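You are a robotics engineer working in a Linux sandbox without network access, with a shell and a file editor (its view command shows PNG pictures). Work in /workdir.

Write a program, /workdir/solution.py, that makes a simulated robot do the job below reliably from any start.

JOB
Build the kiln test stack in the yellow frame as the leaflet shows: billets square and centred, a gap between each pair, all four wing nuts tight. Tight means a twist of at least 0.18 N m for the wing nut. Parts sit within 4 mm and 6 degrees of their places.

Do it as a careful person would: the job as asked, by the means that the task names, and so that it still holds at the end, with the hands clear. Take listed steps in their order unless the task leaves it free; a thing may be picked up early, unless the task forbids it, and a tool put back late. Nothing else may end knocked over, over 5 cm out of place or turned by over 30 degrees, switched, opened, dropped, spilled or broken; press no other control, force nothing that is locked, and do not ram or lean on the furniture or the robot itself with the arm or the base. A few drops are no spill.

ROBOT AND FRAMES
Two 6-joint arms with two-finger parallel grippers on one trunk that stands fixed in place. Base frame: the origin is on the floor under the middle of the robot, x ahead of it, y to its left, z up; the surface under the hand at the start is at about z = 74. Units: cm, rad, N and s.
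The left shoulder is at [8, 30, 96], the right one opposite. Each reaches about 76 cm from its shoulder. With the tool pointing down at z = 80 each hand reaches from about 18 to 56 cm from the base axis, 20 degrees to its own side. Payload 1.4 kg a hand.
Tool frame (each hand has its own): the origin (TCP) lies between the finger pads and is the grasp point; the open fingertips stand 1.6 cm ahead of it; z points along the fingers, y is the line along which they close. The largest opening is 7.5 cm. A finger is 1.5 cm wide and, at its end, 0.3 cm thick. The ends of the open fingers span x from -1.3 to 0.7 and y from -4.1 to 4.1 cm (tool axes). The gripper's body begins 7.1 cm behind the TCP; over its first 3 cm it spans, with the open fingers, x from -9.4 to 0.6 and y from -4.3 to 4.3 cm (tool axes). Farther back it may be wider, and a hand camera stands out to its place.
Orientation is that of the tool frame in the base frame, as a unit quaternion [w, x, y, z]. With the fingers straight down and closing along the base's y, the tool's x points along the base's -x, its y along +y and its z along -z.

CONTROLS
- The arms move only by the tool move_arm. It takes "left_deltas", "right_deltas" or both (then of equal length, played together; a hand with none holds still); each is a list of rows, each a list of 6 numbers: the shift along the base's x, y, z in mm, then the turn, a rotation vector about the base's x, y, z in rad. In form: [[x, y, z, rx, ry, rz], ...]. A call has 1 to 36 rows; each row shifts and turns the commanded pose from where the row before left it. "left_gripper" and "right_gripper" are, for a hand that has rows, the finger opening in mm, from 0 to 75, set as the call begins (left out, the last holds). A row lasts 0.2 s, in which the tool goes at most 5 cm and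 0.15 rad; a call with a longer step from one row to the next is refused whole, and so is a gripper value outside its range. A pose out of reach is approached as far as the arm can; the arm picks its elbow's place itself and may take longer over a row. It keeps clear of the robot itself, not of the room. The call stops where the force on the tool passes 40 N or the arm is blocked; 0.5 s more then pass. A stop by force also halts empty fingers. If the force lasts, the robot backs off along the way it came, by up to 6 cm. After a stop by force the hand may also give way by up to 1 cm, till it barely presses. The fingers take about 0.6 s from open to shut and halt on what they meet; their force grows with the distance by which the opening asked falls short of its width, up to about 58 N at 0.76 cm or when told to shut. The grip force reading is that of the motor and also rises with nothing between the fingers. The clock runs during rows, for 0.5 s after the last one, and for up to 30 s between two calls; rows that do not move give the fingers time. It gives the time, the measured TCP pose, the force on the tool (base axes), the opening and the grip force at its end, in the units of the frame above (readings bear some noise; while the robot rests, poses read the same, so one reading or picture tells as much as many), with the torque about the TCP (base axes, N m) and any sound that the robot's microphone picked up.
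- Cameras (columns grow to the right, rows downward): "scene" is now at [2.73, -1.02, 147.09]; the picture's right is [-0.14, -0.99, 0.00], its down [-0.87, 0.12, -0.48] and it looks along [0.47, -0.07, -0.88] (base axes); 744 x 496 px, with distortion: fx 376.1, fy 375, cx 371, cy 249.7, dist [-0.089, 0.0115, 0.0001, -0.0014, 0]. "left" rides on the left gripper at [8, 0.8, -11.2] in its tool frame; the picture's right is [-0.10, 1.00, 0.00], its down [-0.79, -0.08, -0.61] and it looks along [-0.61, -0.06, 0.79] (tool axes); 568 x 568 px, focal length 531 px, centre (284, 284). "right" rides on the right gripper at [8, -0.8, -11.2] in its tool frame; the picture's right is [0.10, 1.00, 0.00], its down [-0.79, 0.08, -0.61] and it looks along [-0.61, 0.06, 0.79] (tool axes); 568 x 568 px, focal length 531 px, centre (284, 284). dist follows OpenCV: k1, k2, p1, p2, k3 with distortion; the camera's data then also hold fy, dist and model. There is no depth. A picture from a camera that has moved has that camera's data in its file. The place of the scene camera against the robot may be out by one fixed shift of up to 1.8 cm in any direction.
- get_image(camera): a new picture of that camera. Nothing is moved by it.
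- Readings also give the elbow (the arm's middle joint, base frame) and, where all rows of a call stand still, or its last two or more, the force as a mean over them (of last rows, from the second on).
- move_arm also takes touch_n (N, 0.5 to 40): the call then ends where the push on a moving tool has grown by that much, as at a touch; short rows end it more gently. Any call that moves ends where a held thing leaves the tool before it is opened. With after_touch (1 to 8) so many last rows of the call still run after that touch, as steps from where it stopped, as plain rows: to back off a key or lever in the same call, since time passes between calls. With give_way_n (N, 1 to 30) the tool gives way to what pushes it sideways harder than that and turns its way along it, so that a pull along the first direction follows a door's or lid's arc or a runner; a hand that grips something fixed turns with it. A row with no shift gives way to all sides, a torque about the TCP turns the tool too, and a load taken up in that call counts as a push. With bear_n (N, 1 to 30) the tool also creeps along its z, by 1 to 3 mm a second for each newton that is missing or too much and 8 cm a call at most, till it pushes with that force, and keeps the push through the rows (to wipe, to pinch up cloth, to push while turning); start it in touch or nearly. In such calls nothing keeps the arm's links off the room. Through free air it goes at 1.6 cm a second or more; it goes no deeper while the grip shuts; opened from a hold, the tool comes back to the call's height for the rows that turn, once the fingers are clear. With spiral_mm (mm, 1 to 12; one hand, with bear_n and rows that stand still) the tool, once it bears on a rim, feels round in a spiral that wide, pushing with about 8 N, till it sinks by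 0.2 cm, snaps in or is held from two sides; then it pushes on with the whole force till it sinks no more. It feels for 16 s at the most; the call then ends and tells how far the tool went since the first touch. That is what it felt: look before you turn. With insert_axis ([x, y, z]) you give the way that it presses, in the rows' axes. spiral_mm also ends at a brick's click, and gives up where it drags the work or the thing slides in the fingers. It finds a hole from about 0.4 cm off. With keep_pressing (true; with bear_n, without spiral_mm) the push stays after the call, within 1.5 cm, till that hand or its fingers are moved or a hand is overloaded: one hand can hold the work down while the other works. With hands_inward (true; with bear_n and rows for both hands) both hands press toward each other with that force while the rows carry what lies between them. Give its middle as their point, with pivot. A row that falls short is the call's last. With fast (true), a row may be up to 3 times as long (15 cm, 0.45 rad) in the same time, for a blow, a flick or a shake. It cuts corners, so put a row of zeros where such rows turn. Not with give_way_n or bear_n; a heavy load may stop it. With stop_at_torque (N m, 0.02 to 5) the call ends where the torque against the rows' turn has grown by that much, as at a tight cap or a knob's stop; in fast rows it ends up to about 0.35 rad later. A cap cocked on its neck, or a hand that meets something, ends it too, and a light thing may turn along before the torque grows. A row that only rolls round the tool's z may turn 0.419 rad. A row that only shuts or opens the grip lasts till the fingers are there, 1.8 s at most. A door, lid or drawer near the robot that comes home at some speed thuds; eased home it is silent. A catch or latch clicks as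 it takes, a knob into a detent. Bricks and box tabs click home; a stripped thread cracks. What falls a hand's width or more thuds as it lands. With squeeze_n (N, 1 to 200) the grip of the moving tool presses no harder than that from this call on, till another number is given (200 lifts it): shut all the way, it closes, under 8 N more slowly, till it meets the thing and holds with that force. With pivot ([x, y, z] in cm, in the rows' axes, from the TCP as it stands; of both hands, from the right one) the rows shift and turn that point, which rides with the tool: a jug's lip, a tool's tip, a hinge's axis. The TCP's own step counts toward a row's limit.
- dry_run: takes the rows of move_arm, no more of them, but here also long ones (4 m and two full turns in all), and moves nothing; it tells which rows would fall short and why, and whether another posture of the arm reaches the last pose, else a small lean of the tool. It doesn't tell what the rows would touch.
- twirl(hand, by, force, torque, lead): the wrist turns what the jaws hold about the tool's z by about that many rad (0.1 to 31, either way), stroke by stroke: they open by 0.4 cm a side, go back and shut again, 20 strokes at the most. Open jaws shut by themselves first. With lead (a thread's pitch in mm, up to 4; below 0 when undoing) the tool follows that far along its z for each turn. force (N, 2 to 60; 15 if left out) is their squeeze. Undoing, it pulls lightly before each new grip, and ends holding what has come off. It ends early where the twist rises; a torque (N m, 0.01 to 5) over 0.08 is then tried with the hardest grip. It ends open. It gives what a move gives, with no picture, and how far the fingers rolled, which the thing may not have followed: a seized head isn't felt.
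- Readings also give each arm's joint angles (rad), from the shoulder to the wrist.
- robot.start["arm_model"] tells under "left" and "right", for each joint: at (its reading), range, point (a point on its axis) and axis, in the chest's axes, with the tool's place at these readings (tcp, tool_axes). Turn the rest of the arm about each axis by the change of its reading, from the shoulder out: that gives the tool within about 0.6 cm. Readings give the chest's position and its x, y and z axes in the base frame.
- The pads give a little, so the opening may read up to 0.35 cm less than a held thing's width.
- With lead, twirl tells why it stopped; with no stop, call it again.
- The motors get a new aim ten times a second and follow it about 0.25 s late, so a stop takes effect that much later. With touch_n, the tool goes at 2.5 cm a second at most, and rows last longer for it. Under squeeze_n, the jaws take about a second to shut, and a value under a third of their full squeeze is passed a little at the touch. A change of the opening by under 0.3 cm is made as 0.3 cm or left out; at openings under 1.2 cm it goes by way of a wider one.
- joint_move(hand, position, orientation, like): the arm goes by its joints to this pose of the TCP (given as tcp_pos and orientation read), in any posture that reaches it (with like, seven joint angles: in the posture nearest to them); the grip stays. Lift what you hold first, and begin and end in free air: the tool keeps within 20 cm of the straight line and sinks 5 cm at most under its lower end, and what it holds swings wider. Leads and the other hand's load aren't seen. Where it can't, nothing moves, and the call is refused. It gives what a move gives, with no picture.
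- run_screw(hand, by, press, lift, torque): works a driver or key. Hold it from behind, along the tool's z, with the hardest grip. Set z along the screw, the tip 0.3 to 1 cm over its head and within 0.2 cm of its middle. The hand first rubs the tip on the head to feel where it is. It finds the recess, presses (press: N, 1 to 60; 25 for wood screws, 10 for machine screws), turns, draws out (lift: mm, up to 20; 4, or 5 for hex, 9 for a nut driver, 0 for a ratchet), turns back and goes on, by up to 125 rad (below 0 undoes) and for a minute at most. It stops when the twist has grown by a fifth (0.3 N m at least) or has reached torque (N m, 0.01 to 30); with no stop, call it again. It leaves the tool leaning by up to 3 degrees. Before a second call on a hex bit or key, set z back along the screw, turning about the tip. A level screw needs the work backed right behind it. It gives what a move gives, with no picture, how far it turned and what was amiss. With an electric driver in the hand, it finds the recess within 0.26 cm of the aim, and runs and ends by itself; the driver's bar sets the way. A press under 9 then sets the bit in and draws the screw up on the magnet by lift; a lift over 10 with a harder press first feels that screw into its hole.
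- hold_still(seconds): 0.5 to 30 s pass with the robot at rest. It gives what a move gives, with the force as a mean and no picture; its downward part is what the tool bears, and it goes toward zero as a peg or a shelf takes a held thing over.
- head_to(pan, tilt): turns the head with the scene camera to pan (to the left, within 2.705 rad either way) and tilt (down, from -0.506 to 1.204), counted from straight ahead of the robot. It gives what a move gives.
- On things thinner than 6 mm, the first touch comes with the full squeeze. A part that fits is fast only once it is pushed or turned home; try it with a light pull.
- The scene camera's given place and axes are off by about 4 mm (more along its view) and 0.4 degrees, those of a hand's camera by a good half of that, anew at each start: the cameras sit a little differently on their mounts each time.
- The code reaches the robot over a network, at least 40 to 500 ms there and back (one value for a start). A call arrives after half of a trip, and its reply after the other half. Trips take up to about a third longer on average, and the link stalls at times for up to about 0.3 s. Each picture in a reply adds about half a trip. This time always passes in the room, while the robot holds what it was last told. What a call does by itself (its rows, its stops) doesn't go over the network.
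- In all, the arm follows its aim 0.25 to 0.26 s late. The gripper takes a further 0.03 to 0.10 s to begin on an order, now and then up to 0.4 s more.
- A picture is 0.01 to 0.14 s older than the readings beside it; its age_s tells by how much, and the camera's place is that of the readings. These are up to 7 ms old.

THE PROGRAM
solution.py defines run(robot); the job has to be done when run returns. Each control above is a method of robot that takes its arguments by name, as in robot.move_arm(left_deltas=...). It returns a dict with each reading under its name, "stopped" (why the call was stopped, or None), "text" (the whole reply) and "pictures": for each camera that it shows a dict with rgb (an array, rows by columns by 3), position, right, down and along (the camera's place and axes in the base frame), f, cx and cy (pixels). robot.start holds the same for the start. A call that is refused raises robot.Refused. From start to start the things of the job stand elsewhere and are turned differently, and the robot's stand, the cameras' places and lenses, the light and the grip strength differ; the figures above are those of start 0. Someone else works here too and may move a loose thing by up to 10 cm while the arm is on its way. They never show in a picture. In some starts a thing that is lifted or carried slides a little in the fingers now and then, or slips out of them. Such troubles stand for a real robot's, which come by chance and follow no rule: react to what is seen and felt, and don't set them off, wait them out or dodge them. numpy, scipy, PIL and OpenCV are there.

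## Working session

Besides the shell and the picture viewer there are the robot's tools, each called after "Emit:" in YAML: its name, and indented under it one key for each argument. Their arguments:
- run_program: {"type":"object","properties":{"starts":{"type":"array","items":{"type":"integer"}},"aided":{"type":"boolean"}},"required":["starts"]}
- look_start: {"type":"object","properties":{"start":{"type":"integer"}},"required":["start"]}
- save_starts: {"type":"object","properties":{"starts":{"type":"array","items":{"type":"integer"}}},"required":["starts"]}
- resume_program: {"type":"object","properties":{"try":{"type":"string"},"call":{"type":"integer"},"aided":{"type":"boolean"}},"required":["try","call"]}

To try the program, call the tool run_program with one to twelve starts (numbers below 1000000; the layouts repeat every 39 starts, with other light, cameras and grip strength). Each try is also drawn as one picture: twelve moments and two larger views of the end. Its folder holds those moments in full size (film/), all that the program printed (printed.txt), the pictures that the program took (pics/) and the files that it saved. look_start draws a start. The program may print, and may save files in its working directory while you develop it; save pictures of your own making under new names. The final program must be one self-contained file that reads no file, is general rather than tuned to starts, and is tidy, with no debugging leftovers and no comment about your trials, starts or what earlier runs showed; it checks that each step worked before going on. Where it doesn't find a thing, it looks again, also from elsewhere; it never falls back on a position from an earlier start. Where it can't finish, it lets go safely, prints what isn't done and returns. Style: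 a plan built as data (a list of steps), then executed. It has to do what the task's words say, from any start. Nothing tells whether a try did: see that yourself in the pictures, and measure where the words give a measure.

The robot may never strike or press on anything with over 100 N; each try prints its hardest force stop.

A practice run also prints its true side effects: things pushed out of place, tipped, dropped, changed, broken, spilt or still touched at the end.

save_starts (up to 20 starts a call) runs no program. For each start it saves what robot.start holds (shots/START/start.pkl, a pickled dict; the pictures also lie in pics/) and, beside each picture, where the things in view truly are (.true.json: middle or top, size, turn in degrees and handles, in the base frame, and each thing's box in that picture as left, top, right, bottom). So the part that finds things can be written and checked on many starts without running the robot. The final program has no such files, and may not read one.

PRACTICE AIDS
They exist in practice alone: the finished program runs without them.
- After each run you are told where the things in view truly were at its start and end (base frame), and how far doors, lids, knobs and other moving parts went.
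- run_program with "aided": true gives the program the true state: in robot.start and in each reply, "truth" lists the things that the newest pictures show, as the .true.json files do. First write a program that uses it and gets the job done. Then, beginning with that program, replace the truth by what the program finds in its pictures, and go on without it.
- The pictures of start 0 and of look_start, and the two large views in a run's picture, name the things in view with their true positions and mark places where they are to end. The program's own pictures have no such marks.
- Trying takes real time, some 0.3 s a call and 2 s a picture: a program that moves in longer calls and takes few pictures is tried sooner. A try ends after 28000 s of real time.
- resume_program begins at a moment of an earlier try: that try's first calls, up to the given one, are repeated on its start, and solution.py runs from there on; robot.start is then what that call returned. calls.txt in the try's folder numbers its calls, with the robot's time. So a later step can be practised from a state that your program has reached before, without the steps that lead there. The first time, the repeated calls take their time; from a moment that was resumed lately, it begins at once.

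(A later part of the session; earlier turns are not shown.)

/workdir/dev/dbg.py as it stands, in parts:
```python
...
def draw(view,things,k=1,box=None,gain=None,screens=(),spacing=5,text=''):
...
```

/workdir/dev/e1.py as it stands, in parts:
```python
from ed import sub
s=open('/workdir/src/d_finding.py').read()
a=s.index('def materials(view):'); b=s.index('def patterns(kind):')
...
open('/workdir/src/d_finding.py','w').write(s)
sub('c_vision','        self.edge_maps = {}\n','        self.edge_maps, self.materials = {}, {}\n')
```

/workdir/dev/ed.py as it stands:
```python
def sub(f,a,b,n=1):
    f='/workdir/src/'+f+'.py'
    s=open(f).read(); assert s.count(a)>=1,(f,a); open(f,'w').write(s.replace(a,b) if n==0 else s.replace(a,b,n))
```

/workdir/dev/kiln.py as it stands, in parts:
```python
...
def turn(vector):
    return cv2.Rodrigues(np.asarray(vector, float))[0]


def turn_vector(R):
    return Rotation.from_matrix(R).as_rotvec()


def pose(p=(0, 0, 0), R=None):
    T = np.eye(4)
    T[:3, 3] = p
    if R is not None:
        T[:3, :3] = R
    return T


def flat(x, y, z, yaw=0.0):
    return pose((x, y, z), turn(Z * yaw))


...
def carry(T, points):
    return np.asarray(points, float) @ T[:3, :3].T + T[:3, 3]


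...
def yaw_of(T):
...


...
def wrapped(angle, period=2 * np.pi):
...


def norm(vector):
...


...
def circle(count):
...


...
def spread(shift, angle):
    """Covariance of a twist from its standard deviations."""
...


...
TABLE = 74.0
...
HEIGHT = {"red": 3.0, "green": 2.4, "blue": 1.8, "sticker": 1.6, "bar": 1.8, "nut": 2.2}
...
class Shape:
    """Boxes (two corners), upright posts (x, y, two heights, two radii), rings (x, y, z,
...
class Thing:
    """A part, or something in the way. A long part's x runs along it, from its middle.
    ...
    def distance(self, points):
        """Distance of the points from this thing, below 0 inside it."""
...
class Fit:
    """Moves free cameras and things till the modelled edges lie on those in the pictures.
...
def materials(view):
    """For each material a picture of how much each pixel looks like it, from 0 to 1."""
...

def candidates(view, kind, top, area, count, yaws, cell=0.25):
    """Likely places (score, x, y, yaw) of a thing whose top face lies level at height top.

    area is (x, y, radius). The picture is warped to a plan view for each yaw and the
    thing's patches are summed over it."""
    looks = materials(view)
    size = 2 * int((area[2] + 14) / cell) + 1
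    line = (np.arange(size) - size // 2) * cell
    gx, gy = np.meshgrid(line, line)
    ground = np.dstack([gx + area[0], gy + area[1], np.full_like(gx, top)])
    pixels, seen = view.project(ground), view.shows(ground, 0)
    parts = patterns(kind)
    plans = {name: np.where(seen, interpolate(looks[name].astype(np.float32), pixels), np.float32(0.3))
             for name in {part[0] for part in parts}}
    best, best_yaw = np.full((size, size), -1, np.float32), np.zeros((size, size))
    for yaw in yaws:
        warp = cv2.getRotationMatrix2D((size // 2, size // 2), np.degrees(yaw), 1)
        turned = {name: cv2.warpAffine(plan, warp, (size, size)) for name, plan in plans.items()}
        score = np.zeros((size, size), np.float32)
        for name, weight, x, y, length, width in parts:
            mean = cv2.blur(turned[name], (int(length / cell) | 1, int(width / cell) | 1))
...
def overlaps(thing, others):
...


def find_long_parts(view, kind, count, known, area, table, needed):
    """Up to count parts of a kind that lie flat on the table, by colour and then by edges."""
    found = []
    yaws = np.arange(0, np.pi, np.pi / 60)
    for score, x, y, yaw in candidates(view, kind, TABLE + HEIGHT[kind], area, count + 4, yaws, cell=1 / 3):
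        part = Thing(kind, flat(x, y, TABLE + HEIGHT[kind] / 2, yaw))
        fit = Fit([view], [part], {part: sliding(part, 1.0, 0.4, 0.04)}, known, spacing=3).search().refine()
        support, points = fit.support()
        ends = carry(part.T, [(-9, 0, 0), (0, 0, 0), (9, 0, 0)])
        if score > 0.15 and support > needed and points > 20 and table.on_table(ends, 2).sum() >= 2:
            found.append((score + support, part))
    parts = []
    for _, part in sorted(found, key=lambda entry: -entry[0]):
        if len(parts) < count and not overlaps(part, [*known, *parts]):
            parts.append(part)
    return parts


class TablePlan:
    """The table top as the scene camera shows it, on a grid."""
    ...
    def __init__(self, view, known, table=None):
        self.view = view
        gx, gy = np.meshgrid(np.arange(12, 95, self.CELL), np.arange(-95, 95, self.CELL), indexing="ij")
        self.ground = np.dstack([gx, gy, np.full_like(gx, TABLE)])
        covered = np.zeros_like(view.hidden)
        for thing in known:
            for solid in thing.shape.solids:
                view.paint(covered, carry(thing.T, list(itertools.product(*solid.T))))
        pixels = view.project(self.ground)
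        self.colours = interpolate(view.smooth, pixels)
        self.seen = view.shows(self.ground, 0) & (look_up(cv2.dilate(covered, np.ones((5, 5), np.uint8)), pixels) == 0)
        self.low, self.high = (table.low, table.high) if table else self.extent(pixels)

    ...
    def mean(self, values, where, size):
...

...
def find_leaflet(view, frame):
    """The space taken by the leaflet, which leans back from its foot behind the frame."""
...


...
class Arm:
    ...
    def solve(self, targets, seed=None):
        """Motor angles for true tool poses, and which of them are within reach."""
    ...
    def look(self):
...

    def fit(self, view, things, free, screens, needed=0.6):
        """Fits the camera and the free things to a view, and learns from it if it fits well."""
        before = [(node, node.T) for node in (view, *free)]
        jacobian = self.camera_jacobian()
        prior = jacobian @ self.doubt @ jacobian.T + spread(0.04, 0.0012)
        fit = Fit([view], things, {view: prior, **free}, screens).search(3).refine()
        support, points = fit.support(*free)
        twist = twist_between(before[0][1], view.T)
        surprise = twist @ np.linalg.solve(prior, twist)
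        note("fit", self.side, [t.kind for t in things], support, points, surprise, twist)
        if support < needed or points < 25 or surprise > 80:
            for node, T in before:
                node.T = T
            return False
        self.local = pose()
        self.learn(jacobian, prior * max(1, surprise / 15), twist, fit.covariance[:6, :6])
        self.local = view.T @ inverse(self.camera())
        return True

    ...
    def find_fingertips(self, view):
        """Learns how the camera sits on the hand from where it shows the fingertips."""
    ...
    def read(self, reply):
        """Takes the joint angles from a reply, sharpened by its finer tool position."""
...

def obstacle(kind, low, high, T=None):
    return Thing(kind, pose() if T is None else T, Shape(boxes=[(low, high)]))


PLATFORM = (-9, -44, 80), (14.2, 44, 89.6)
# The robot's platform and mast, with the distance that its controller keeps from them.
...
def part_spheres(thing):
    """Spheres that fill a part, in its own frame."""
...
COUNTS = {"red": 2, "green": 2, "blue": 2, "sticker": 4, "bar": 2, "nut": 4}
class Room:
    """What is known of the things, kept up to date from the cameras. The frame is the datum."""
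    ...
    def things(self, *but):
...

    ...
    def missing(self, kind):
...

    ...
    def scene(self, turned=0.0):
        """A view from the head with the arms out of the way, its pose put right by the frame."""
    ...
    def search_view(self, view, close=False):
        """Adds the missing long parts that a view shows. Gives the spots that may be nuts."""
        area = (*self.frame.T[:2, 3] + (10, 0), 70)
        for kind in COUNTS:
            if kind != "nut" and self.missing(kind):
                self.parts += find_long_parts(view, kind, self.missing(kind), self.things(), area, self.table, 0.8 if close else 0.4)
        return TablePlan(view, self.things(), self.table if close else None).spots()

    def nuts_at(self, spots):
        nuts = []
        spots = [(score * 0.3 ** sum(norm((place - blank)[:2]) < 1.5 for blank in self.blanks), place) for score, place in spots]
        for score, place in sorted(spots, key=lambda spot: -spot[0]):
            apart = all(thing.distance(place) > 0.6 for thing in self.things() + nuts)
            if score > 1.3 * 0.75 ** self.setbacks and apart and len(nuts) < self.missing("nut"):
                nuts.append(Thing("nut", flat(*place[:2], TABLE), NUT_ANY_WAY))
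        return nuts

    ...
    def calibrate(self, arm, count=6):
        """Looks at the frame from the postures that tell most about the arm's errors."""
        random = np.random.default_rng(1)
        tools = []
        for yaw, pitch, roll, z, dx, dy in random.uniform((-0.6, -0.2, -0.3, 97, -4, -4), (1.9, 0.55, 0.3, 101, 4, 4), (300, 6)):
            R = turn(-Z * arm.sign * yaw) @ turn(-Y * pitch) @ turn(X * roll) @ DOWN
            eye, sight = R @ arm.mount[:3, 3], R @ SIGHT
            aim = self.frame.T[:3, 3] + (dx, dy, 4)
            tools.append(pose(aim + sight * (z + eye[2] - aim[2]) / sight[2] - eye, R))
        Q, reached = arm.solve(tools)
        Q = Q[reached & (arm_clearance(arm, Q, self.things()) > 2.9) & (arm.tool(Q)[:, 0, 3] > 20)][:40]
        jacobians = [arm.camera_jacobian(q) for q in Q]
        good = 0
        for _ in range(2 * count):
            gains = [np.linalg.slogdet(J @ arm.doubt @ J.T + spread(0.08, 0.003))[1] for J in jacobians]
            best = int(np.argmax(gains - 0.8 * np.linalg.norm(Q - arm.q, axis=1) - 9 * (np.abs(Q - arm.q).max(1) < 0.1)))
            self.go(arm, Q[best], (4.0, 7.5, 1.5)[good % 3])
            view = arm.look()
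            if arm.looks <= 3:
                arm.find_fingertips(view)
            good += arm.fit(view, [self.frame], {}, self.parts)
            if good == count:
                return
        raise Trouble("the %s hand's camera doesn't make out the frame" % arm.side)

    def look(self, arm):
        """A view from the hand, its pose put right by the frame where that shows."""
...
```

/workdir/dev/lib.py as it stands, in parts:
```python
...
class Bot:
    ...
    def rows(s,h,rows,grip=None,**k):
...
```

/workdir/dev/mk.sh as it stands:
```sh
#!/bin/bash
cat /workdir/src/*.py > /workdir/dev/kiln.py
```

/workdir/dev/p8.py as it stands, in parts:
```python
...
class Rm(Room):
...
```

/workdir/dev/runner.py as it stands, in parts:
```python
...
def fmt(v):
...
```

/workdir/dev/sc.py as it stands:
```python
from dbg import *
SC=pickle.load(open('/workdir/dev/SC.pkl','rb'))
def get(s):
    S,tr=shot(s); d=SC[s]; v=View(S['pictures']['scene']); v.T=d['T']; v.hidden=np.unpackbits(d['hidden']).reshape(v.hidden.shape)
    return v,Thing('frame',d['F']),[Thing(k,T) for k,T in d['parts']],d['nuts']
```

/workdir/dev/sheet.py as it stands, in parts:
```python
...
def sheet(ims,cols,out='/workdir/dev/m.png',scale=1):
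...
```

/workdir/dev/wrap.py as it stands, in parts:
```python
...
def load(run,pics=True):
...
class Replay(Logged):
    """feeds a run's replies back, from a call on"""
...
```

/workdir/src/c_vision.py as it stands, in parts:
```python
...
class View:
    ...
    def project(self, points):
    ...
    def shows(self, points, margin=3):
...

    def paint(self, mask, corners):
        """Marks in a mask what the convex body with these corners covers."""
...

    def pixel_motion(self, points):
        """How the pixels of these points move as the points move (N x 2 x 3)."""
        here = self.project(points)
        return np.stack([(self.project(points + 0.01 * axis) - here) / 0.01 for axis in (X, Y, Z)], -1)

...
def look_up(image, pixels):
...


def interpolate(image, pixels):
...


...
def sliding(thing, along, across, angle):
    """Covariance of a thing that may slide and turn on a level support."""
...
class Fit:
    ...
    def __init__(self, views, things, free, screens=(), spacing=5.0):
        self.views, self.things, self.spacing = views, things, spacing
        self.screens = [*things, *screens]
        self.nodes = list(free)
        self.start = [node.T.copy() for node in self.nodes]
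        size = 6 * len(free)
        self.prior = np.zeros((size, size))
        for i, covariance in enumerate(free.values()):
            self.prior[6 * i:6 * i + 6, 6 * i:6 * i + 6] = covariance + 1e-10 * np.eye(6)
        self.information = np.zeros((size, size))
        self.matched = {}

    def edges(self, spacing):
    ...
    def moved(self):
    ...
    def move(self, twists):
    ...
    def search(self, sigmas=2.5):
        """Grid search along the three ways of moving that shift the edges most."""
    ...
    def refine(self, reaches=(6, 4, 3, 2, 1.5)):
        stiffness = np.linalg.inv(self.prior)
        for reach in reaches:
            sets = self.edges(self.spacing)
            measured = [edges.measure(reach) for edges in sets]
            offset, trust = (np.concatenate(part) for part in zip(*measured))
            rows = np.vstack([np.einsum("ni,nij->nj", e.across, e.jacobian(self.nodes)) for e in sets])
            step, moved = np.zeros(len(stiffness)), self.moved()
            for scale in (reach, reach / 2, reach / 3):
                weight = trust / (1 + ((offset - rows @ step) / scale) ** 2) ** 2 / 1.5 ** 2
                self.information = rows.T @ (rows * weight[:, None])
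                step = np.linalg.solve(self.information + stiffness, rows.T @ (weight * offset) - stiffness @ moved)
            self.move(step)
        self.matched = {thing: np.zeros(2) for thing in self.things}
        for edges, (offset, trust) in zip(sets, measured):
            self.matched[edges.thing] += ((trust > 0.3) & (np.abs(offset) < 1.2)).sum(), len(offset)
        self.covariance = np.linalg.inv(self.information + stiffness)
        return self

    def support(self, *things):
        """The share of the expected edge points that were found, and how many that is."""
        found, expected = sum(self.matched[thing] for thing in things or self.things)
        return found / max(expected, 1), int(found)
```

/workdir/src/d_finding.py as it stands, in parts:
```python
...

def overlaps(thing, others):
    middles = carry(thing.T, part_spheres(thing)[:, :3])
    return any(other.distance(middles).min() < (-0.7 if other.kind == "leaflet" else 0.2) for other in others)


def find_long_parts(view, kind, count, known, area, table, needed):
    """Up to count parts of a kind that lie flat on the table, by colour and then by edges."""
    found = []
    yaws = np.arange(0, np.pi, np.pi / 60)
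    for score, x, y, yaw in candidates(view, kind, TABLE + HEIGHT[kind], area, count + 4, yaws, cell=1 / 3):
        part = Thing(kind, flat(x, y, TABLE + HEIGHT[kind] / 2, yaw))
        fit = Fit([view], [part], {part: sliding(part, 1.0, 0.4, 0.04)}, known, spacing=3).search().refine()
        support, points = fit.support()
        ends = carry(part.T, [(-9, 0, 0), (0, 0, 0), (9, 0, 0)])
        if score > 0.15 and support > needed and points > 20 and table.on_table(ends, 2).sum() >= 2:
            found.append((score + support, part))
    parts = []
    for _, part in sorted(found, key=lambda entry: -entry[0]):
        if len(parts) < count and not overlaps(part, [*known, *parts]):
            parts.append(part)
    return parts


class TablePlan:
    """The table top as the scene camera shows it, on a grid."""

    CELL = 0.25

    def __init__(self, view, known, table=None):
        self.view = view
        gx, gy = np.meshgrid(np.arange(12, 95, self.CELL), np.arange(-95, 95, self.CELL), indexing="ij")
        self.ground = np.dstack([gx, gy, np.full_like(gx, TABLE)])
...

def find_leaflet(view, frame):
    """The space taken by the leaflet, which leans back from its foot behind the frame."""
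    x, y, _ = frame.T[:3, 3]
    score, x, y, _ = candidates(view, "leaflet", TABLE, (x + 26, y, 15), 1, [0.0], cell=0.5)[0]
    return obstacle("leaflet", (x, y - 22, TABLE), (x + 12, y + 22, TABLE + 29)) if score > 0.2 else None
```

View /workdir/dev/m.png

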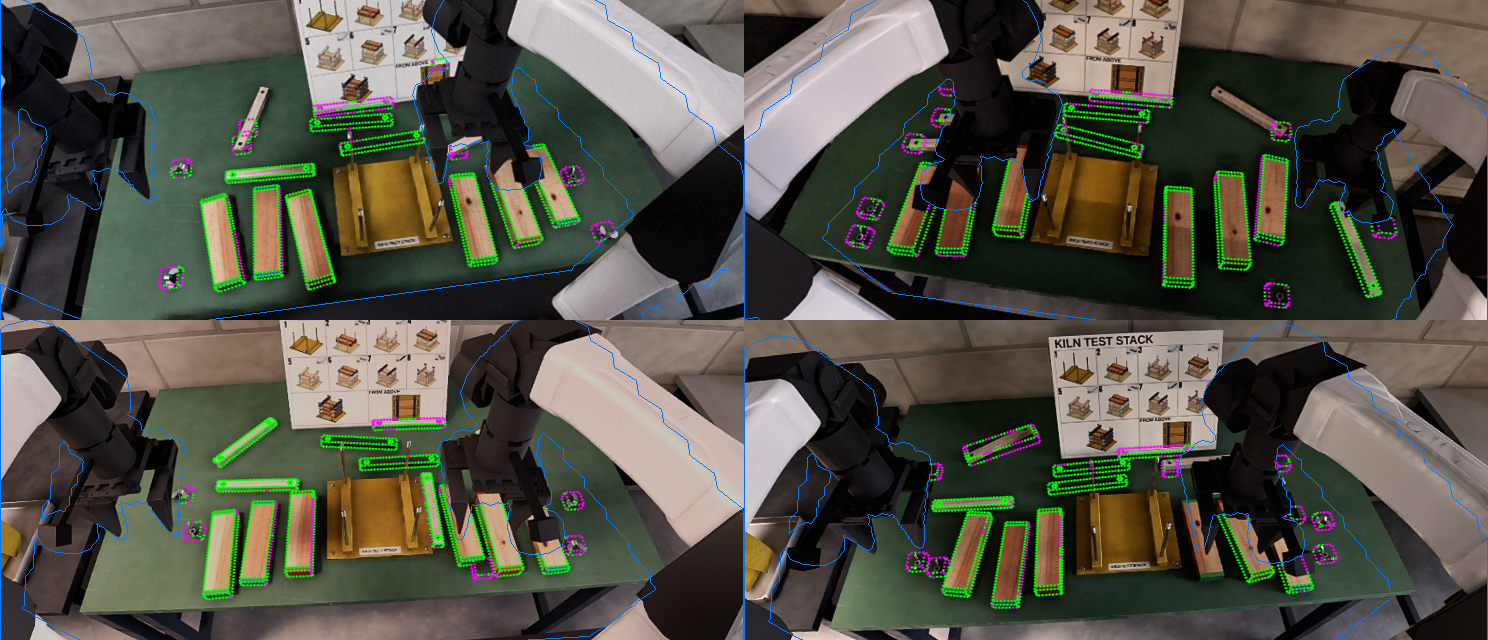

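```bash
cd /workdir/dev; cat > e2.py <<'E'
from ed import sub
sub('c_vision','''    def pixel_motion(self, points):''','''    def covered_by(self, things):
        """A mask of what some things cover."""
        mask = np.zeros_like(self.hidden)
        for thing in things:
            for solid in thing.shape.solids:
                self.paint(mask, carry(thing.T, list(itertools.product(*solid.T))))
        return mask

    def pixel_motion(self, points):''')
sub('d_finding','''        covered = np.zeros_like(view.hidden)
        for thing in known:
            for solid in thing.shape.solids:
                view.paint(covered, carry(thing.T, list(itertools.product(*solid.T))))
        pixels = view.project(self.ground)
        self.colours = interpolate(view.smooth, pixels)
        self.seen = view.shows(self.ground, 0) & (look_up(cv2.dilate(covered, np.ones((5, 5), np.uint8)), pixels) == 0)
''','''        covered = cv2.dilate(view.covered_by(known), np.ones((5, 5), np.uint8))
        pixels = view.project(self.ground)
        self.colours = interpolate(view.smooth, pixels)
        self.seen = view.shows(self.ground, 0) & (look_up(covered, pixels) == 0)
''')
sub('d_finding','def candidates(view, kind, top, area, count, yaws, cell=0.25):','def candidates(view, kind, top, area, count, yaws, cell=0.25, known=()):')
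sub('d_finding','''    plans = {name: np.where(seen, interpolate(looks[name].astype(np.float32), pixels), np.float32(0.3))''','''    free = view.covered_by(known) == 0
    plans = {name: np.where(seen, interpolate((looks[name] * free).astype(np.float32), pixels), np.float32(0.3))''')
sub('d_finding','area, count + 4, yaws, cell=1 / 3):','area, count + 4, yaws, 1 / 3, known):')
sub('d_finding','''        if score > 0.15 and support''','''        note("candidate", kind, score, support, points, part.T)
        if score > 0.15 and support''')
E
python3 e2.py; bash mk.sh
cat > p9.py <<'E'
from p8 import *
rec=[]
def one(s):
    v,F,T,N=get(s); r=Rm(); r.frame=F; r.leaflet=find_leaflet(v,F); r.table=TablePlan(v,r.things())
    def note(*a,**k):
        if a[0]!='candidate': return
        _,kind,score,sup,pts,P=a
        d=min([norm(P[:3,3]-t.T[:3,3])+10*abs(wrapped(yaw_of(P)-yaw_of(t.T),np.pi)) for t in T if t.kind==kind]+[99])
        vis=v.shows(carry(P,[(x,y,1) for x in np.linspace(-10,10,11) for y in(-1,1)])).mean()
        rec.append((s,kind,score,sup,pts,d,vis,overlaps(Thing(kind,P),r.things())))
    K.note=note
    r.search_view(v)
    for t in T:
        d=min([norm(p.T[:3,3]-t.T[:3,3])+10*abs(wrapped(yaw_of(p.T)-yaw_of(t.T),np.pi)) for p in r.parts if p.kind==t.kind]+[99])
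        vis=v.shows(carry(t.T,[(x,y,1) for x in np.linspace(-10,10,11) for y in(-1,1)])).mean()
        if d>1.5 and vis>.85: print(s,f' miss {t.kind} {d:.1f} vis{vis:.1f};',end='')
for s in eval(sys.argv[1]): one(s)
pickle.dump(rec,open(sys.argv[2],'wb'))
E
export OMP_NUM_THREADS=1 OPENBLAS_NUM_THREADS=1; (python3 p9.py "sorted(SC)[0::2]" a.pkl & python3 p9.py "sorted(SC)[1::2]" b.pkl; wait)
python3 - <<'E'
import pickle,numpy as np
np.set_printoptions(precision=2,suppress=True,linewidth=170)
R=pickle.load(open('a.pkl','rb'))+pickle.load(open('b.pkl','rb'))
print()
for k in('red','green','blue','sticker','bar'):
    t=np.array([r[2:5] for r in R if r[1]==k and r[5]<1.2 and r[6]>.85]); f=np.array([r[2:5] for r in R if r[1]==k and r[5]>3 and r[6]>.85 and not r[7]])
    print(k,len(t),'true score',np.percentile(t[:,0],[0,1,5,50]),'sup',np.percentile(t[:,1],[0,1,5,50]),'sum',np.percentile(t[:,0]+t[:,1],[0,1,5]),'| false',len(f),np.percentile(f[:,0],[50,95,100]),np.percentile(f[:,1],[50,95,99,100]),np.percentile(f[:,0]+f[:,1],[95,99,100]))
E
```

```text
41  miss sticker 45.7 vis1.0;41  miss blue 66.5 vis1.0;156  miss sticker 29.8 vis1.0;158  miss sticker 11.8 vis1.0;168  miss sticker 26.0 vis1.0;0  miss sticker 29.9 vis1.0;2  miss sticker 46.0 vis1.0;24  miss bar 2.8 vis0.9;28  miss blue 61.0 vis1.0;117  miss sticker 29.9 vis1.0;119  miss sticker 45.8 vis1.0;119  miss bar 1.7 vis0.9;129  miss green 2.5 vis1.0;145  miss blue 60.9 vis1.0;147  miss sticker 32.5 vis1.0;
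red 176 true score [0.63 0.74 0.81 1.06] sup [0.66 0.7  0.77 0.96] sum [1.33 1.41 1.67] | false 243 [0.59 0.67 0.73] [0.34 0.72 0.86 0.94] [1.3  1.42 1.51]
green 199 true score [0.76 0.77 0.84 1.04] sup [0.62 0.7  0.75 0.95] sum [1.44 1.48 1.66] | false 153 [0.6  0.79 0.82] [0.3  0.71 0.74 0.76] [1.28 1.35 1.37]
blue 171 true score [0.57 0.7  0.8  1.04] sup [0.64 0.68 0.7  0.84] sum [1.3  1.41 1.61] | false 16 [0.5  0.57 0.58] [0.15 0.43 0.55 0.57] [0.97 1.05 1.07]
sticker 228 true score [0.67 0.72 0.85 0.94] sup [0.75 0.77 0.81 0.99] sum [1.51 1.66 1.72] | false 419 [0.43 0.77 0.89] [0.31 0.51 0.69 0.8 ] [1.12 1.27 1.54]
bar 198 true score [0.46 0.52 0.61 0.85] sup [0.64 0.69 0.86 0.96] sum [1.33 1.41 1.51] | false 289 [0.57 0.73 0.77] [0.41 0.75 0.81 0.84] [1.33 1.44 1.48]
```

```bash
cd /workdir/dev; cat > p10.py <<'E'
from p8 import *
ims=[]
for s in (0,2,147,28):
    v,F,T,N=get(s); m=materials(v); lf=find_leaflet(v,F)
    a=np.dstack([m['blue'],m['sticker'],m['wood']])*255
    ims.append(a[60:380].astype(np.uint8))
    for t in T:
        if t.kind=='sticker' and v.shows(t.T[:3,3]):
            tone=np.log(cv2.GaussianBlur(v.rgb,(0,0),.9)+4); x=look_up(tone,v.project(t.T[:3,3]+Z*.8)); print(s,t.T[:2,3],x-x[1],x[1],look_up(m['sticker'],v.project(t.T[:3,3]+Z*.8)),round(np.degrees(yaw_of(t.T))))
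sheet(ims,2,scale=.8)
E
python3 p10.py
```

```text
0 [48.75 15.46] [ 0.13  0.   -0.09] 5.1186967 1.0 88
0 [65.15 19.76] [ 0.1   0.   -0.07] 5.315336 1.0 -18
2 [ 38.77 -42.46] [ 0.21  0.   -0.13] 4.605979 1.0 -165
2 [ 70.97 -21.96] [ 0.24  0.   -0.17] 4.4985642 0.772562 57
147 [41.5  37.09] [0.06 0.   0.  ] 5.3849373 1.0 93
147 [ 40.2  -29.01] [0.06 0.   0.03] 5.1446238 1.0 90
147 [58.5  29.59] [ 0.07  0.   -0.  ] 5.3121867 1.0 -9
28 [52.66 28.84] [0.1 0.  0. ] 5.326591 1.0 -88
28 [47.86 45.94] [ 0.1  0.  -0. ] 5.338798 1.0 -92
```

View /workdir/dev/m.png

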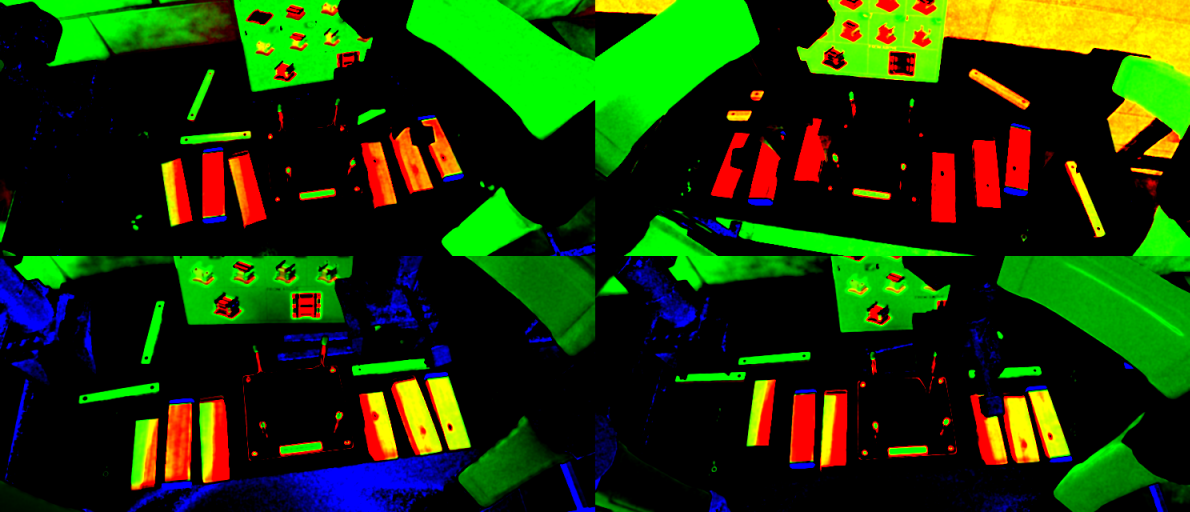

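```bash
cd /workdir/dev; cat > lf.py <<'E'
from p8 import *
from scipy.optimize import minimize
ims=[]
for s in (101,168,159,121,144,106,137,140):
    v,F,T,N=get(s); lf=find_leaflet(v,F); b=lf.shape.boxes[0]
    best=None
    for w in (40,41,42,43,44):
      for lean in (.2,.3,.4):
        t=Thing('leaflet',pose((b[0,0],b[:,1].mean(),74),turn(Y*lean)),Shape(boxes=[((0,-w/2,0),(.1,w/2,29.7))]))
        f=Fit([v],[t],{t:spread((1,2,0),(0,.04,.03))},T+[F],spacing=3).search().refine()
        if best is None or f.support()[1]>best[0]: best=(f.support()[1],f.support()[0],w,t)
    t=best[3]; print(s,best[:3],t.T[:3,3]-F.T[:3,3],turn_vector(t.T[:3,:3]),'rough',b[0,0]-F.T[0,3],b[:,1].mean()-F.T[1,3]); ims.append(draw(v,[t],box=(200,0,560,200)))
sheet(ims,4)
E
python3 lf.py
```

```text
101 (119, np.float64(0.7041420118343196), 42) [27.1 -4.5  0. ] [ 0.01  0.4  -0.05] rough 26.0 -4.500000000000002
168 (192, np.float64(0.9846153846153847), 42) [25.75 -5.59  0.  ] [-0.    0.43  0.01] rough 24.000000000000007 -5.500000000000001
159 (179, np.float64(0.817351598173516), 42) [30.8   0.26  0.  ] [ 0.    0.42 -0.01] rough 29.0 0.0
121 (219, np.float64(0.9733333333333334), 43) [28.89  2.78 -0.  ] [-0.    0.51  0.01] rough 27.5 2.9999999999999982
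144 (107, np.float64(0.8045112781954887), 44) [27.91  8.5   0.  ] [-0.02  0.4   0.08] rough 27.0 7.0
106 (149, np.float64(0.8370786516853933), 41) [29.32 -3.76  0.  ] [-0.    0.46  0.01] rough 27.5 -3.999999999999999
137 (174, np.float64(0.925531914893617), 42) [30.09 -1.24  0.  ] [-0.01  0.39  0.04] rough 28.499999999999993 -1.0000000000000018
140 (154, np.float64(0.7777777777777778), 43) [27.5  -4.23  0.  ] [ 0.01  0.35 -0.04] rough 26.000000000000007 -5.500000000000002
```

View /workdir/dev/m.png

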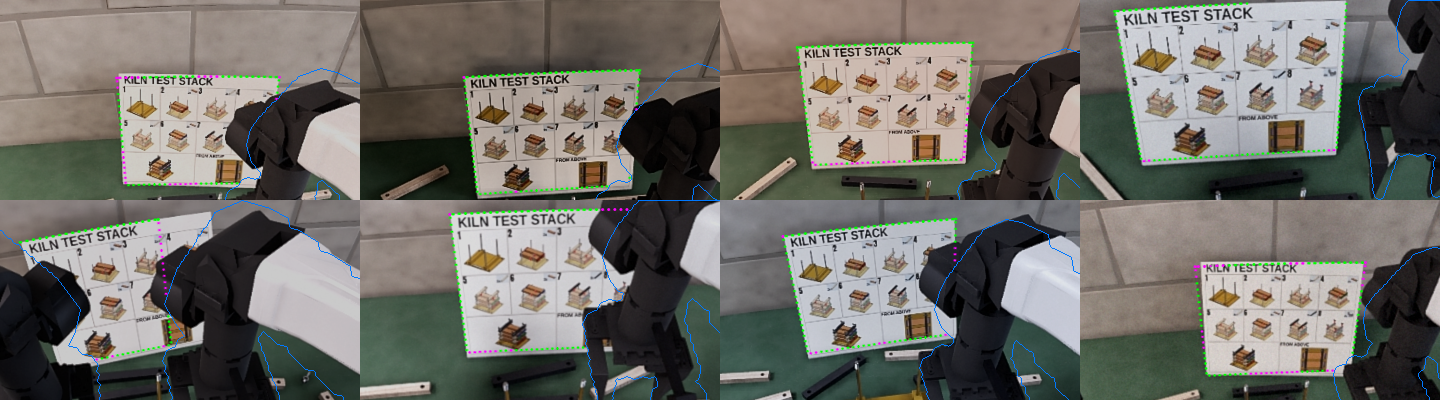

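```bash
cd /workdir/dev; cat > e3.py <<'E'
from ed import sub
s=open('/workdir/src/d_finding.py').read()
a=s.index('def overlaps('); b=s.index('class TablePlan')
s=s[:a]+'''def overlaps(thing, others):
    middles = carry(thing.T, part_spheres(thing)[:, :3])
    return any(other.distance(middles).min() < 0.2 for other in others)


YAWS = np.arange(0, np.pi, np.pi / 60)


def flat_guesses(view, kind, count, known, area):
    """Parts of a kind that may lie flat on the table, by colour and then by edges: (merit, support, part)."""
    guesses = []
    for score, x, y, yaw in candidates(view, kind, TABLE + HEIGHT[kind], area, count, YAWS, 1 / 3, known):
        if score > (0.35 if kind in ("sticker", "bar") else 0.55):
            part = Thing(kind, flat(x, y, TABLE + HEIGHT[kind] / 2, yaw))
            support, points = Fit([view], [part], {part: sliding(part, 1.0, 0.4, 0.04)}, known, spacing=3).best(3, 0.85).support()
            note("candidate", kind, score, support, points, part.T)
            guesses += [(score + support, support, part)] * (points > 30)
    return guesses


'''+s[b:]
s=s[:s.index('def find_leaflet')]+'''def find_leaflet(view, frame):
    """The leaflet, which leans back from its foot behind the frame."""
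    x, y, _ = frame.T[:3, 3]
    score, x, y, _ = candidates(view, "leaflet", TABLE, (x + 26, y, 15), 1, [0.0], cell=0.5)[0]
    board = Shape(boxes=[((0, -21.5, 0), (2, 21.5, 31))])
    return Thing("leaflet", pose((x, y, TABLE), turn(Y * 0.26)), board) if score > 0.2 else None


'''
open('/workdir/src/d_finding.py','w').write(s)
sub('f_room','''def obstacle(kind, low, high, T=None):
    return Thing(kind, pose() if T is None else T, Shape(boxes=[(low, high)]))


''','')
sub('g_scene','''        for kind in COUNTS:
            if kind != "nut" and self.missing(kind):
                self.parts += find_long_parts(view, kind, self.missing(kind), self.things(), area, self.table, 0.8 if close else 0.4)
''','''        guesses = [guess for kind in COUNTS if kind != "nut" and self.missing(kind)
                   for guess in flat_guesses(view, kind, self.missing(kind) + 3, self.things(), area)]
        for merit, support, part in sorted(guesses, key=lambda guess: -guess[0]):
            on_table = self.table.on_table(carry(part.T, [(-9, 0, 0), (0, 0, 0), (9, 0, 0)]), 2).sum() >= 2
            good = merit > 1.35 and support > (0.8 if close else 0.62)
            if good and on_table and self.missing(part.kind) and not overlaps(part, self.things()):
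                self.parts.append(part)
''')
sub('c_vision','''    def support(self, *things):''','''    def best(self, starts, enough, *things):
        """Searches and refines from up to so many starts, till the support is enough. Keeps the best."""
        random, root = np.random.default_rng(0), np.linalg.cholesky(self.prior)
        results = []
        for start in range(starts):
            for node, T in zip(self.nodes, self.start):
                node.T = T
            if start:
                self.move(root @ random.normal(0, 1, len(root)))
            support, _ = self.search(3).refine().support(*things)
            surprise = norm(np.linalg.solve(root, self.moved())) ** 2
            results.append((support - 0.002 * surprise, [node.T for node in self.nodes], self.matched, self.covariance))
            if results[-1][0] > enough:
                break
        _, poses, self.matched, self.covariance = max(results, key=lambda result: result[0])
        for node, T in zip(self.nodes, poses):
            node.T = T
        return self

    def support(self, *things):''')
sub('c_vision','''        self.information = np.zeros((size, size))
        self.matched = {}
''','''        self.matched, self.covariance = {}, self.prior
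''')
sub('c_vision','self.information = rows.T','information = rows.T')
sub('c_vision','self.information','information',0)
sub('e_arm','def fit(self, view, things, free, screens, needed=0.6):','def fit(self, view, things, free, screens, needed=0.65, starts=3):')
sub('e_arm','screens).search(3).refine()\n        support, points = fit.support(*free)','screens).best(starts, 0.8, *free)\n        support, points = fit.support(*free)')
sub('g_scene','good += arm.fit(view, [self.frame], {}, self.parts)','good += arm.fit(view, [self.frame], {}, self.parts, 0.7, 16)')
E
python3 e3.py; bash mk.sh; grep -n "obstacle" ../src/*.py; export OMP_NUM_THREADS=1 OPENBLAS_NUM_THREADS=1; (python3 p9.py "sorted(SC)[0::2]" a.pkl & python3 p9.py "sorted(SC)[1::2]" b.pkl; wait); echo
cat > cal.py <<'E'
from dbg import *
from wrap import *
import runner as R
cv2.setNumThreads(1)
for st in sys.argv[1:]:
    rb=Replay(glob.glob(f'/workdir/runs/{st}*')[0]); room=K.Room(rb); t0=time.time()
    out=[]
    K.note=lambda *v,**k: out.append('%s %.2f/%d s%.0f'%(v[1][0],v[3],v[4],v[5])) if v[0]=='fit' else None
    v=room.scene(); room.leaflet=find_leaflet(v,room.frame); room.table=TablePlan(v,room.things()); sp=room.search_view(v); room.parts+=room.nuts_at(sp)
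    print(st,'missing',[k for k in COUNTS if room.missing(k)],np.r_[room.table.low,room.table.high].round(),' '.join('%.1f'%c for c,p in sp))
    A={a.side:a for a in room.arms}; good={'left':0,'right':0}
    for n,name,k,r,t in rb.L[rb.n:]:
        if name=='move_arm':
            for a in A:
                if a+'_deltas' in k: A[a].read(r)
        if name=='get_image' and k['camera'] in A:
            a=A[k['camera']]
            if good[a.side]>=6: break
            rb.n=n-1; view=a.look()
            if a.looks<=3: a.find_fingertips(view)
            good[a.side]+=a.fit(view,[room.frame],{},room.parts,.7,16)
    print('  ',' | '.join(out),'%.0fs'%(time.time()-t0))
E
python3 cal.py 031_start41 031_start42 031_start46 031_start49 031_start54 031_start57
```

```text
41  miss sticker 45.7 vis1.0;106  miss red 44.8 vis1.0;122  miss sticker 23.9 vis1.0;156  miss sticker 29.8 vis1.0;160  miss blue 62.9 vis1.0;172  miss bar 5.0 vis1.0;0  miss sticker 29.9 vis1.0;2  miss sticker 46.0 vis1.0;4  miss green 52.7 vis1.0;24  miss bar 2.8 vis0.9;117  miss sticker 29.9 vis1.0;119  miss bar 1.7 vis0.9;127  miss bar 12.0 vis1.0;147  miss sticker 32.5 vis1.0;
031_start41 missing [] [ 23. -53.  93.  76.] 3.7 3.6 3.3 3.1 2.7 2.6 2.5 2.3
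   l 0.87/548 s6 | l 0.88/595 s3 | l 0.92/662 s3 | l 0.95/589 s2 | l 0.94/671 s1 | l 0.89/593 s3 | r 0.86/632 s1 | r 0.86/719 s3 | r 0.83/571 s1 | r 0.82/493 s2 | r 0.82/576 s1 | r 0.83/571 s0 5s
031_start42 missing [] [ 26. -68.  95.  60.] 6.2 6.2 4.4 3.3 1.5 1.4 1.3 1.0
   l 0.90/667 s2 | l 0.89/736 s7 | l 0.86/654 s3 | l 0.90/542 s2 | l 0.85/664 s3 | l 0.93/648 s1 | r 0.88/576 s4 | r 0.86/662 s7 | r 0.81/453 s8 | r 0.82/572 s3 | r 0.86/574 s3 | r 0.86/527 s6 6s
031_start46 missing [] [ 22. -80.  92.  50.] 6.9 5.8 4.8 4.0 1.8 1.7 1.3 1.2
   l 0.83/674 s3 | l 0.90/669 s8 | l 0.78/562 s2 | l 0.83/508 s1 | l 0.80/558 s0 | l 0.86/612 s6 | r 0.85/693 s5 | r 0.90/560 s3 | r 0.86/556 s2 | r 0.88/533 s2 | r 0.83/542 s1 | r 0.88/535 s1 6s
031_start49 missing [] [ 17. -68.  83.  61.] 7.3 6.5 6.0 3.8 3.0 2.9 2.7 2.6
   l 0.79/599 s4 | l 0.84/653 s7 | l 0.90/559 s3 | l 0.92/404 s2 | l 0.93/666 s1 | l 0.91/566 s4 | r 0.81/365 s3 | r 0.90/558 s26 | r 0.84/628 s14 | r 0.77/496 s5 | r 0.88/587 s75 | r 0.88/632 s41 10s
031_start54 missing [] [ 27. -79.  95.  49.] 7.1 6.6 4.8 3.5 1.9 1.2 1.1 0.9
   l 0.88/671 s0 | l 0.89/648 s3 | l 0.87/646 s1 | l 0.88/531 s0 | l 0.84/606 s1 | l 0.85/538 s1 | r 0.92/582 s7 | r 0.90/677 s2 | r 0.85/522 s1 | r 0.86/637 s4 | r 0.90/652 s3 | r 0.89/606 s2 5s
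031_start57 missing [] [ 18. -63.  88.  66.] 5.9 4.1 4.0 3.8 3.7 3.1 2.2 1.6
   l 0.96/443 s2 | l 0.83/641 s1 | l 0.80/605 s3 | l 0.91/652 s7 | l 0.87/625 s1 | l 0.86/636 s1 | r 0.83/637 s1 | r 0.93/700 s3 | r 0.86/583 s5 | r 0.91/567 s3 | r 0.84/654 s4 | r 0.83/599 s2 6s
```

```bash
cd /workdir/dev; cat > sv2.py <<'E'
from dbg import *
from wrap import *
ims=[]
for st in sys.argv[1:]:
    rb=Replay(glob.glob(f'/workdir/runs/{st}*')[0]); room=K.Room(rb)
    v=room.scene(); room.leaflet=find_leaflet(v,room.frame); room.table=TablePlan(v,room.things()); sp=room.search_view(v)
    im=draw(v,[],gain=None)
    for c,p in sp:
        u=v.project(p).astype(int); cv2.circle(im,tuple(u),12,(0,255,255),1); cv2.putText(im,'%.1f'%c,tuple(u+[10,-8]),0,.4,(0,255,255),1)
    ims.append(im[60:400])
sheet(ims,2)
E
python3 sv2.py 031_start41 031_start49 031_start57 031_start46
python3 - <<'E'
from p8 import *
for s in (0,147,106,4,160,127):
    v,F,T,N=get(s); r=Rm(); r.frame=F; r.leaflet=find_leaflet(v,F); r.table=TablePlan(v,r.things()); rec=[]
    K.note=lambda *a,**k: rec.append(a[1:])
    r.search_view(v)
    for t in T:
        d=min([norm(p.T[:3,3]-t.T[:3,3])+10*abs(wrapped(yaw_of(p.T)-yaw_of(t.T),np.pi)) for p in r.parts if p.kind==t.kind]+[99])
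        vis=v.shows(carry(t.T,[(x,y,1) for x in np.linspace(-10,10,11) for y in(-1,1)])).mean()
        if d>1.5 and vis>.85: print(s,t.kind,t.T[:2,3],'leaf',r.leaflet.T[:2,3],[(a[0],round(a[1],2),round(a[2],2),a[3]) for a in rec if norm(a[4][:2,3]-t.T[:2,3])<6],overlaps(t,[r.leaflet]),overlaps(t,[F]))
E
```

```text
0 sticker [65.15 19.76] leaf [65.35 -0.94] [] True False
147 sticker [58.5  29.59] leaf [58.1  10.79] [] True False
106 red [ 28.01 -32.64] leaf [62.21 -9.14] [('red', 0.63, np.float64(0.7), 102), ('green', 0.6, np.float64(0.31), 40), ('sticker', 0.59, np.float64(0.44), 51)] False False
4 green [ 28.97 -20.9 ] leaf [61.67 -1.9 ] [('green', 0.83, np.float64(0.62), 76)] False False
160 blue [ 28.24 -38.56] leaf [62.14 -0.46] [('blue', 0.57, np.float64(0.74), 92), ('sticker', 0.7, np.float64(0.45), 50)] False False
127 bar [46.74 -5.31] leaf [61.34  8.09] [('bar', 0.46, np.float64(0.86), 75)] False False
```

View /workdir/dev/m.png

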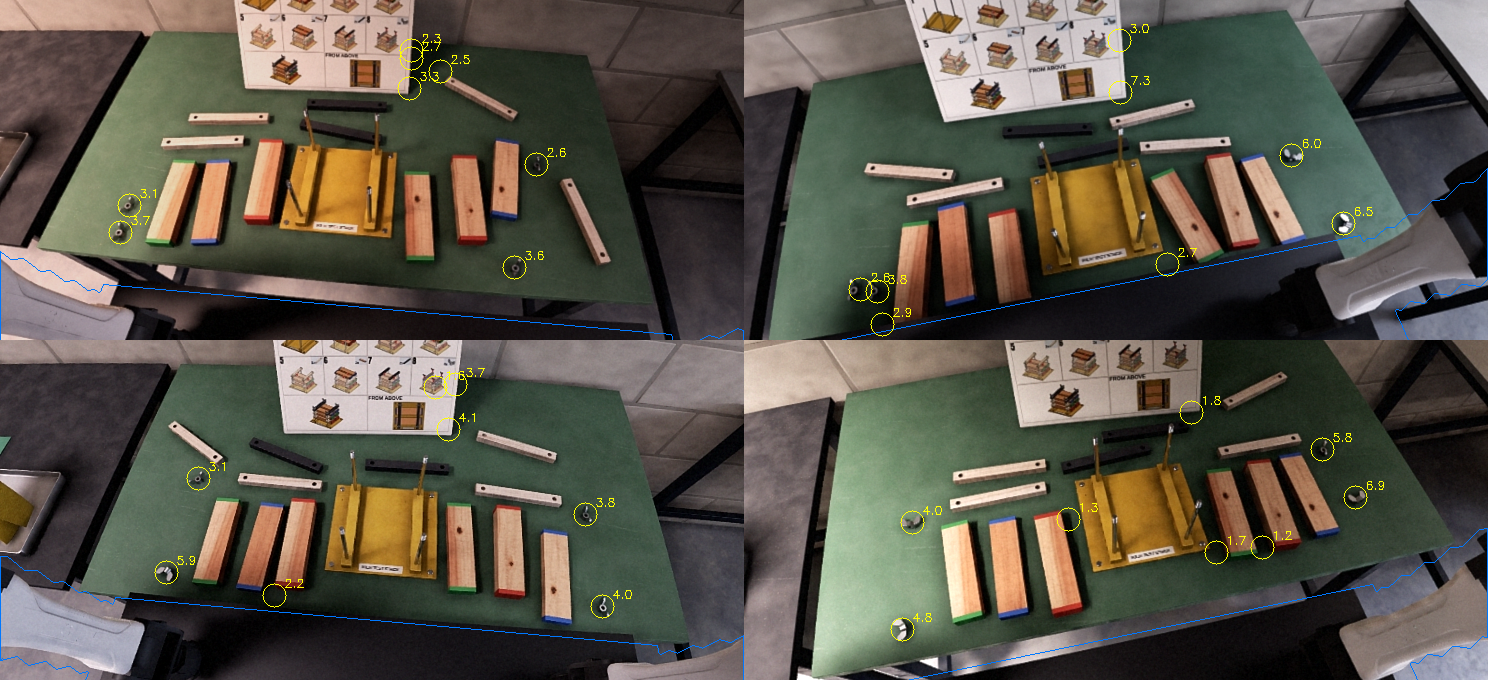

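```bash
cd /workdir/dev; cat > e4.py <<'E'
from ed import sub
s=open('/workdir/src/d_finding.py').read()
s=s[:s.index('def find_leaflet')]+'''def find_leaflet(view, frame):
    """The leaflet, which leans back from its foot behind the frame."""
    x, y, _ = frame.T[:3, 3]
    score, x, y, _ = candidates(view, "leaflet", TABLE, (x + 26, y, 15), 1, [0.0], cell=0.5)[0]
    leaflet = Thing("leaflet", pose((x, y, TABLE), turn(Y * 0.34)), Shape(boxes=[((0, -21, 0), (0.1, 21, 30.5))]))
    fit = Fit([view], [leaflet], {leaflet: spread((0.4, 3, 0), (0, 0.04, 0.015))}, [frame], spacing=3).best(8, 0.85)
    note("leaflet", score, fit.support(), leaflet.T[:3, 3] - (x, y, TABLE), turn_vector(leaflet.T[:3, :3]))
    leaflet.shape = Shape(boxes=[((-0.3, -21.5, 0), (2, 21.5, 31.5))])
    return leaflet if score > 0.2 else None


'''
open('/workdir/src/d_finding.py','w').write(s)
sub('d_finding','''        covered = cv2.dilate(view.covered_by(known), np.ones((5, 5), np.uint8))
''','''        covered = cv2.dilate(view.covered_by(known), np.ones((5, 5), np.uint8)) | cv2.dilate(view.hidden, np.ones((7, 7), np.uint8))
''')
sub('d_finding','''    return any(other.distance(middles).min() < 0.2 for other in others)''','''    return any(other.distance(middles).min() < 0.2 for other in others if other.kind != "leaflet")''')
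sub('g_scene','good = merit > 1.35 and support > (0.8 if close else 0.62)','good = merit > 1.28 and support > (0.8 if close else 0.6)')
sub('g_scene','''            apart = all(thing.distance(place) > 0.6 for thing in self.things() + nuts)
            if score > 1.3 * 0.75 ** self.setbacks and apart and''','''            apart = all(thing.distance(place) > 0.6 for thing in self.things() + nuts)
            near = min(norm((place - arm.points[0])[:2]) for arm in self.arms) < 66
            if score > 1.3 * 0.75 ** self.setbacks and apart and near and''')
E
python3 e4.py; bash mk.sh; export OMP_NUM_THREADS=1 OPENBLAS_NUM_THREADS=1; python3 - <<'E'
from p8 import *
import runner as R
o=[]
for s in list(SC)[::5]:
    v,F,T,N=get(s); K.note=lambda *a,**k: print(s,R.fmt(a[1:]))
    lf=find_leaflet(v,F)
E
cat > cal2.py <<'E'
from dbg import *
from wrap import *
import runner as R
st=sys.argv[1]
rb=Replay(glob.glob(f'/workdir/runs/{st}*')[0]); room=K.Room(rb); t0=time.time()
K.note=lambda *v,**k: print(R.fmt(v)) if v[0]=='fit' and v[1]==sys.argv[2] else None
v=room.scene(); room.leaflet=find_leaflet(v,room.frame); room.table=TablePlan(v,room.things()); sp=room.search_view(v); room.parts+=room.nuts_at(sp)
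A={a.side:a for a in room.arms}; good={'left':0,'right':0}; ims=[]
for n,name,k,r,t in rb.L[rb.n:]:
    if name=='move_arm':
        for a in A:
            if a+'_deltas' in k: A[a].read(r)
    if name=='get_image' and k['camera']==sys.argv[2]:
        a=A[k['camera']]
        if good[a.side]>=6: break
        rb.n=n-1; view=a.look()
        if a.looks<=3: print(a.find_fingertips(view))
        good[a.side]+=a.fit(view,[room.frame],{},room.parts,.7,16); ims.append(draw(view,[room.frame],screens=room.parts))
sheet(ims,3,scale=.7)
E
python3 cal2.py 031_start49 right
```

```text
0 (0.57 (0.38 89) [0.26 -0.58 0.00] [0.00 0.36 0.00])
5 (0.64 (0.96 191) [0.30 0.73 0.00] [0.01 0.42 -0.05])
10 (0.82 (0.88 184) [0.01 -4.48 0.00] [0.01 0.44 -0.03])
15 (0.61 (1.00 154) [0.14 -0.24 0.00] [-0.00 0.38 0.02])
20 (0.62 (0.92 167) [0.12 -0.06 0.00] [-0.01 0.38 0.03])
25 (0.55 (0.89 132) [0.31 0.50 0.00] [-0.00 0.41 0.01])
30 (0.56 (0.56 141) [0.82 0.53 0.00] [0.01 0.37 -0.04])
35 (0.47 (1.00 97) [-0.01 0.23 0.00] [-0.00 0.39 0.00])
46 (0.66 (0.80 110) [0.45 0.95 -0.00] [0.00 0.40 -0.01])
104 (0.69 (0.92 208) [0.19 -0.52 0.00] [-0.01 0.41 0.05])
109 (0.78 (0.92 228) [-0.02 0.51 0.00] [-0.00 0.40 0.03])
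114 (0.81 (0.94 216) [-0.03 -4.32 0.00] [0.01 0.44 -0.05])
119 (0.58 (0.96 187) [-0.07 11.75 0.00] [-0.01 0.40 0.03])
124 (0.68 (0.84 118) [0.62 0.76 0.00] [0.01 0.40 -0.04])
129 (0.72 (0.91 180) [0.06 -0.60 0.00] [-0.00 0.42 0.01])
134 (0.82 (0.96 129) [-0.18 0.86 -0.00] [-0.00 0.42 0.02])
139 (0.70 (0.93 228) [0.77 -5.92 0.00] [-0.01 0.45 0.08])
144 (0.41 (0.51 66) [0.16 2.92 0.00] [-0.00 0.35 0.01])
149 (0.81 (0.91 138) [-0.03 0.54 0.00] [-0.00 0.39 0.02])
154 (0.82 (0.87 177) [0.37 -0.34 0.00] [-0.00 0.40 0.02])
159 (0.66 (0.88 196) [0.23 0.22 0.00] [0.00 0.39 -0.01])
164 (0.88 (0.94 196) [0.23 0.58 0.00] [-0.00 0.43 0.00])
169 (0.73 (0.95 162) [0.09 -0.44 0.00] [-0.00 0.43 0.01])
174 (0.54 (0.66 134) [0.73 11.27 0.00] [-0.01 0.40 0.05])
True
(fit right (frame) 0.81 365 2.55 [0.51 1.76 -0.24 | 0.2 -1.2 2.0])
True
(fit right (frame) 0.90 558 25.95 [-0.91 0.52 0.45 | -1.1 -0.9 -0.1])
True
(fit right (frame) 0.84 628 14.44 [-0.45 0.08 -0.03 | -0.6 -0.3 -0.2])
(fit right (frame) 0.77 496 5.13 [-0.18 -0.06 -0.07 | 0.3 -0.1 0.1])
(fit right (frame) 0.88 587 74.69 [-0.83 -0.18 0.02 | 0.7 -0.8 0.2])
(fit right (frame) 0.88 632 41.30 [-0.64 -0.10 -0.04 | 0.7 -0.8 -0.0])
```

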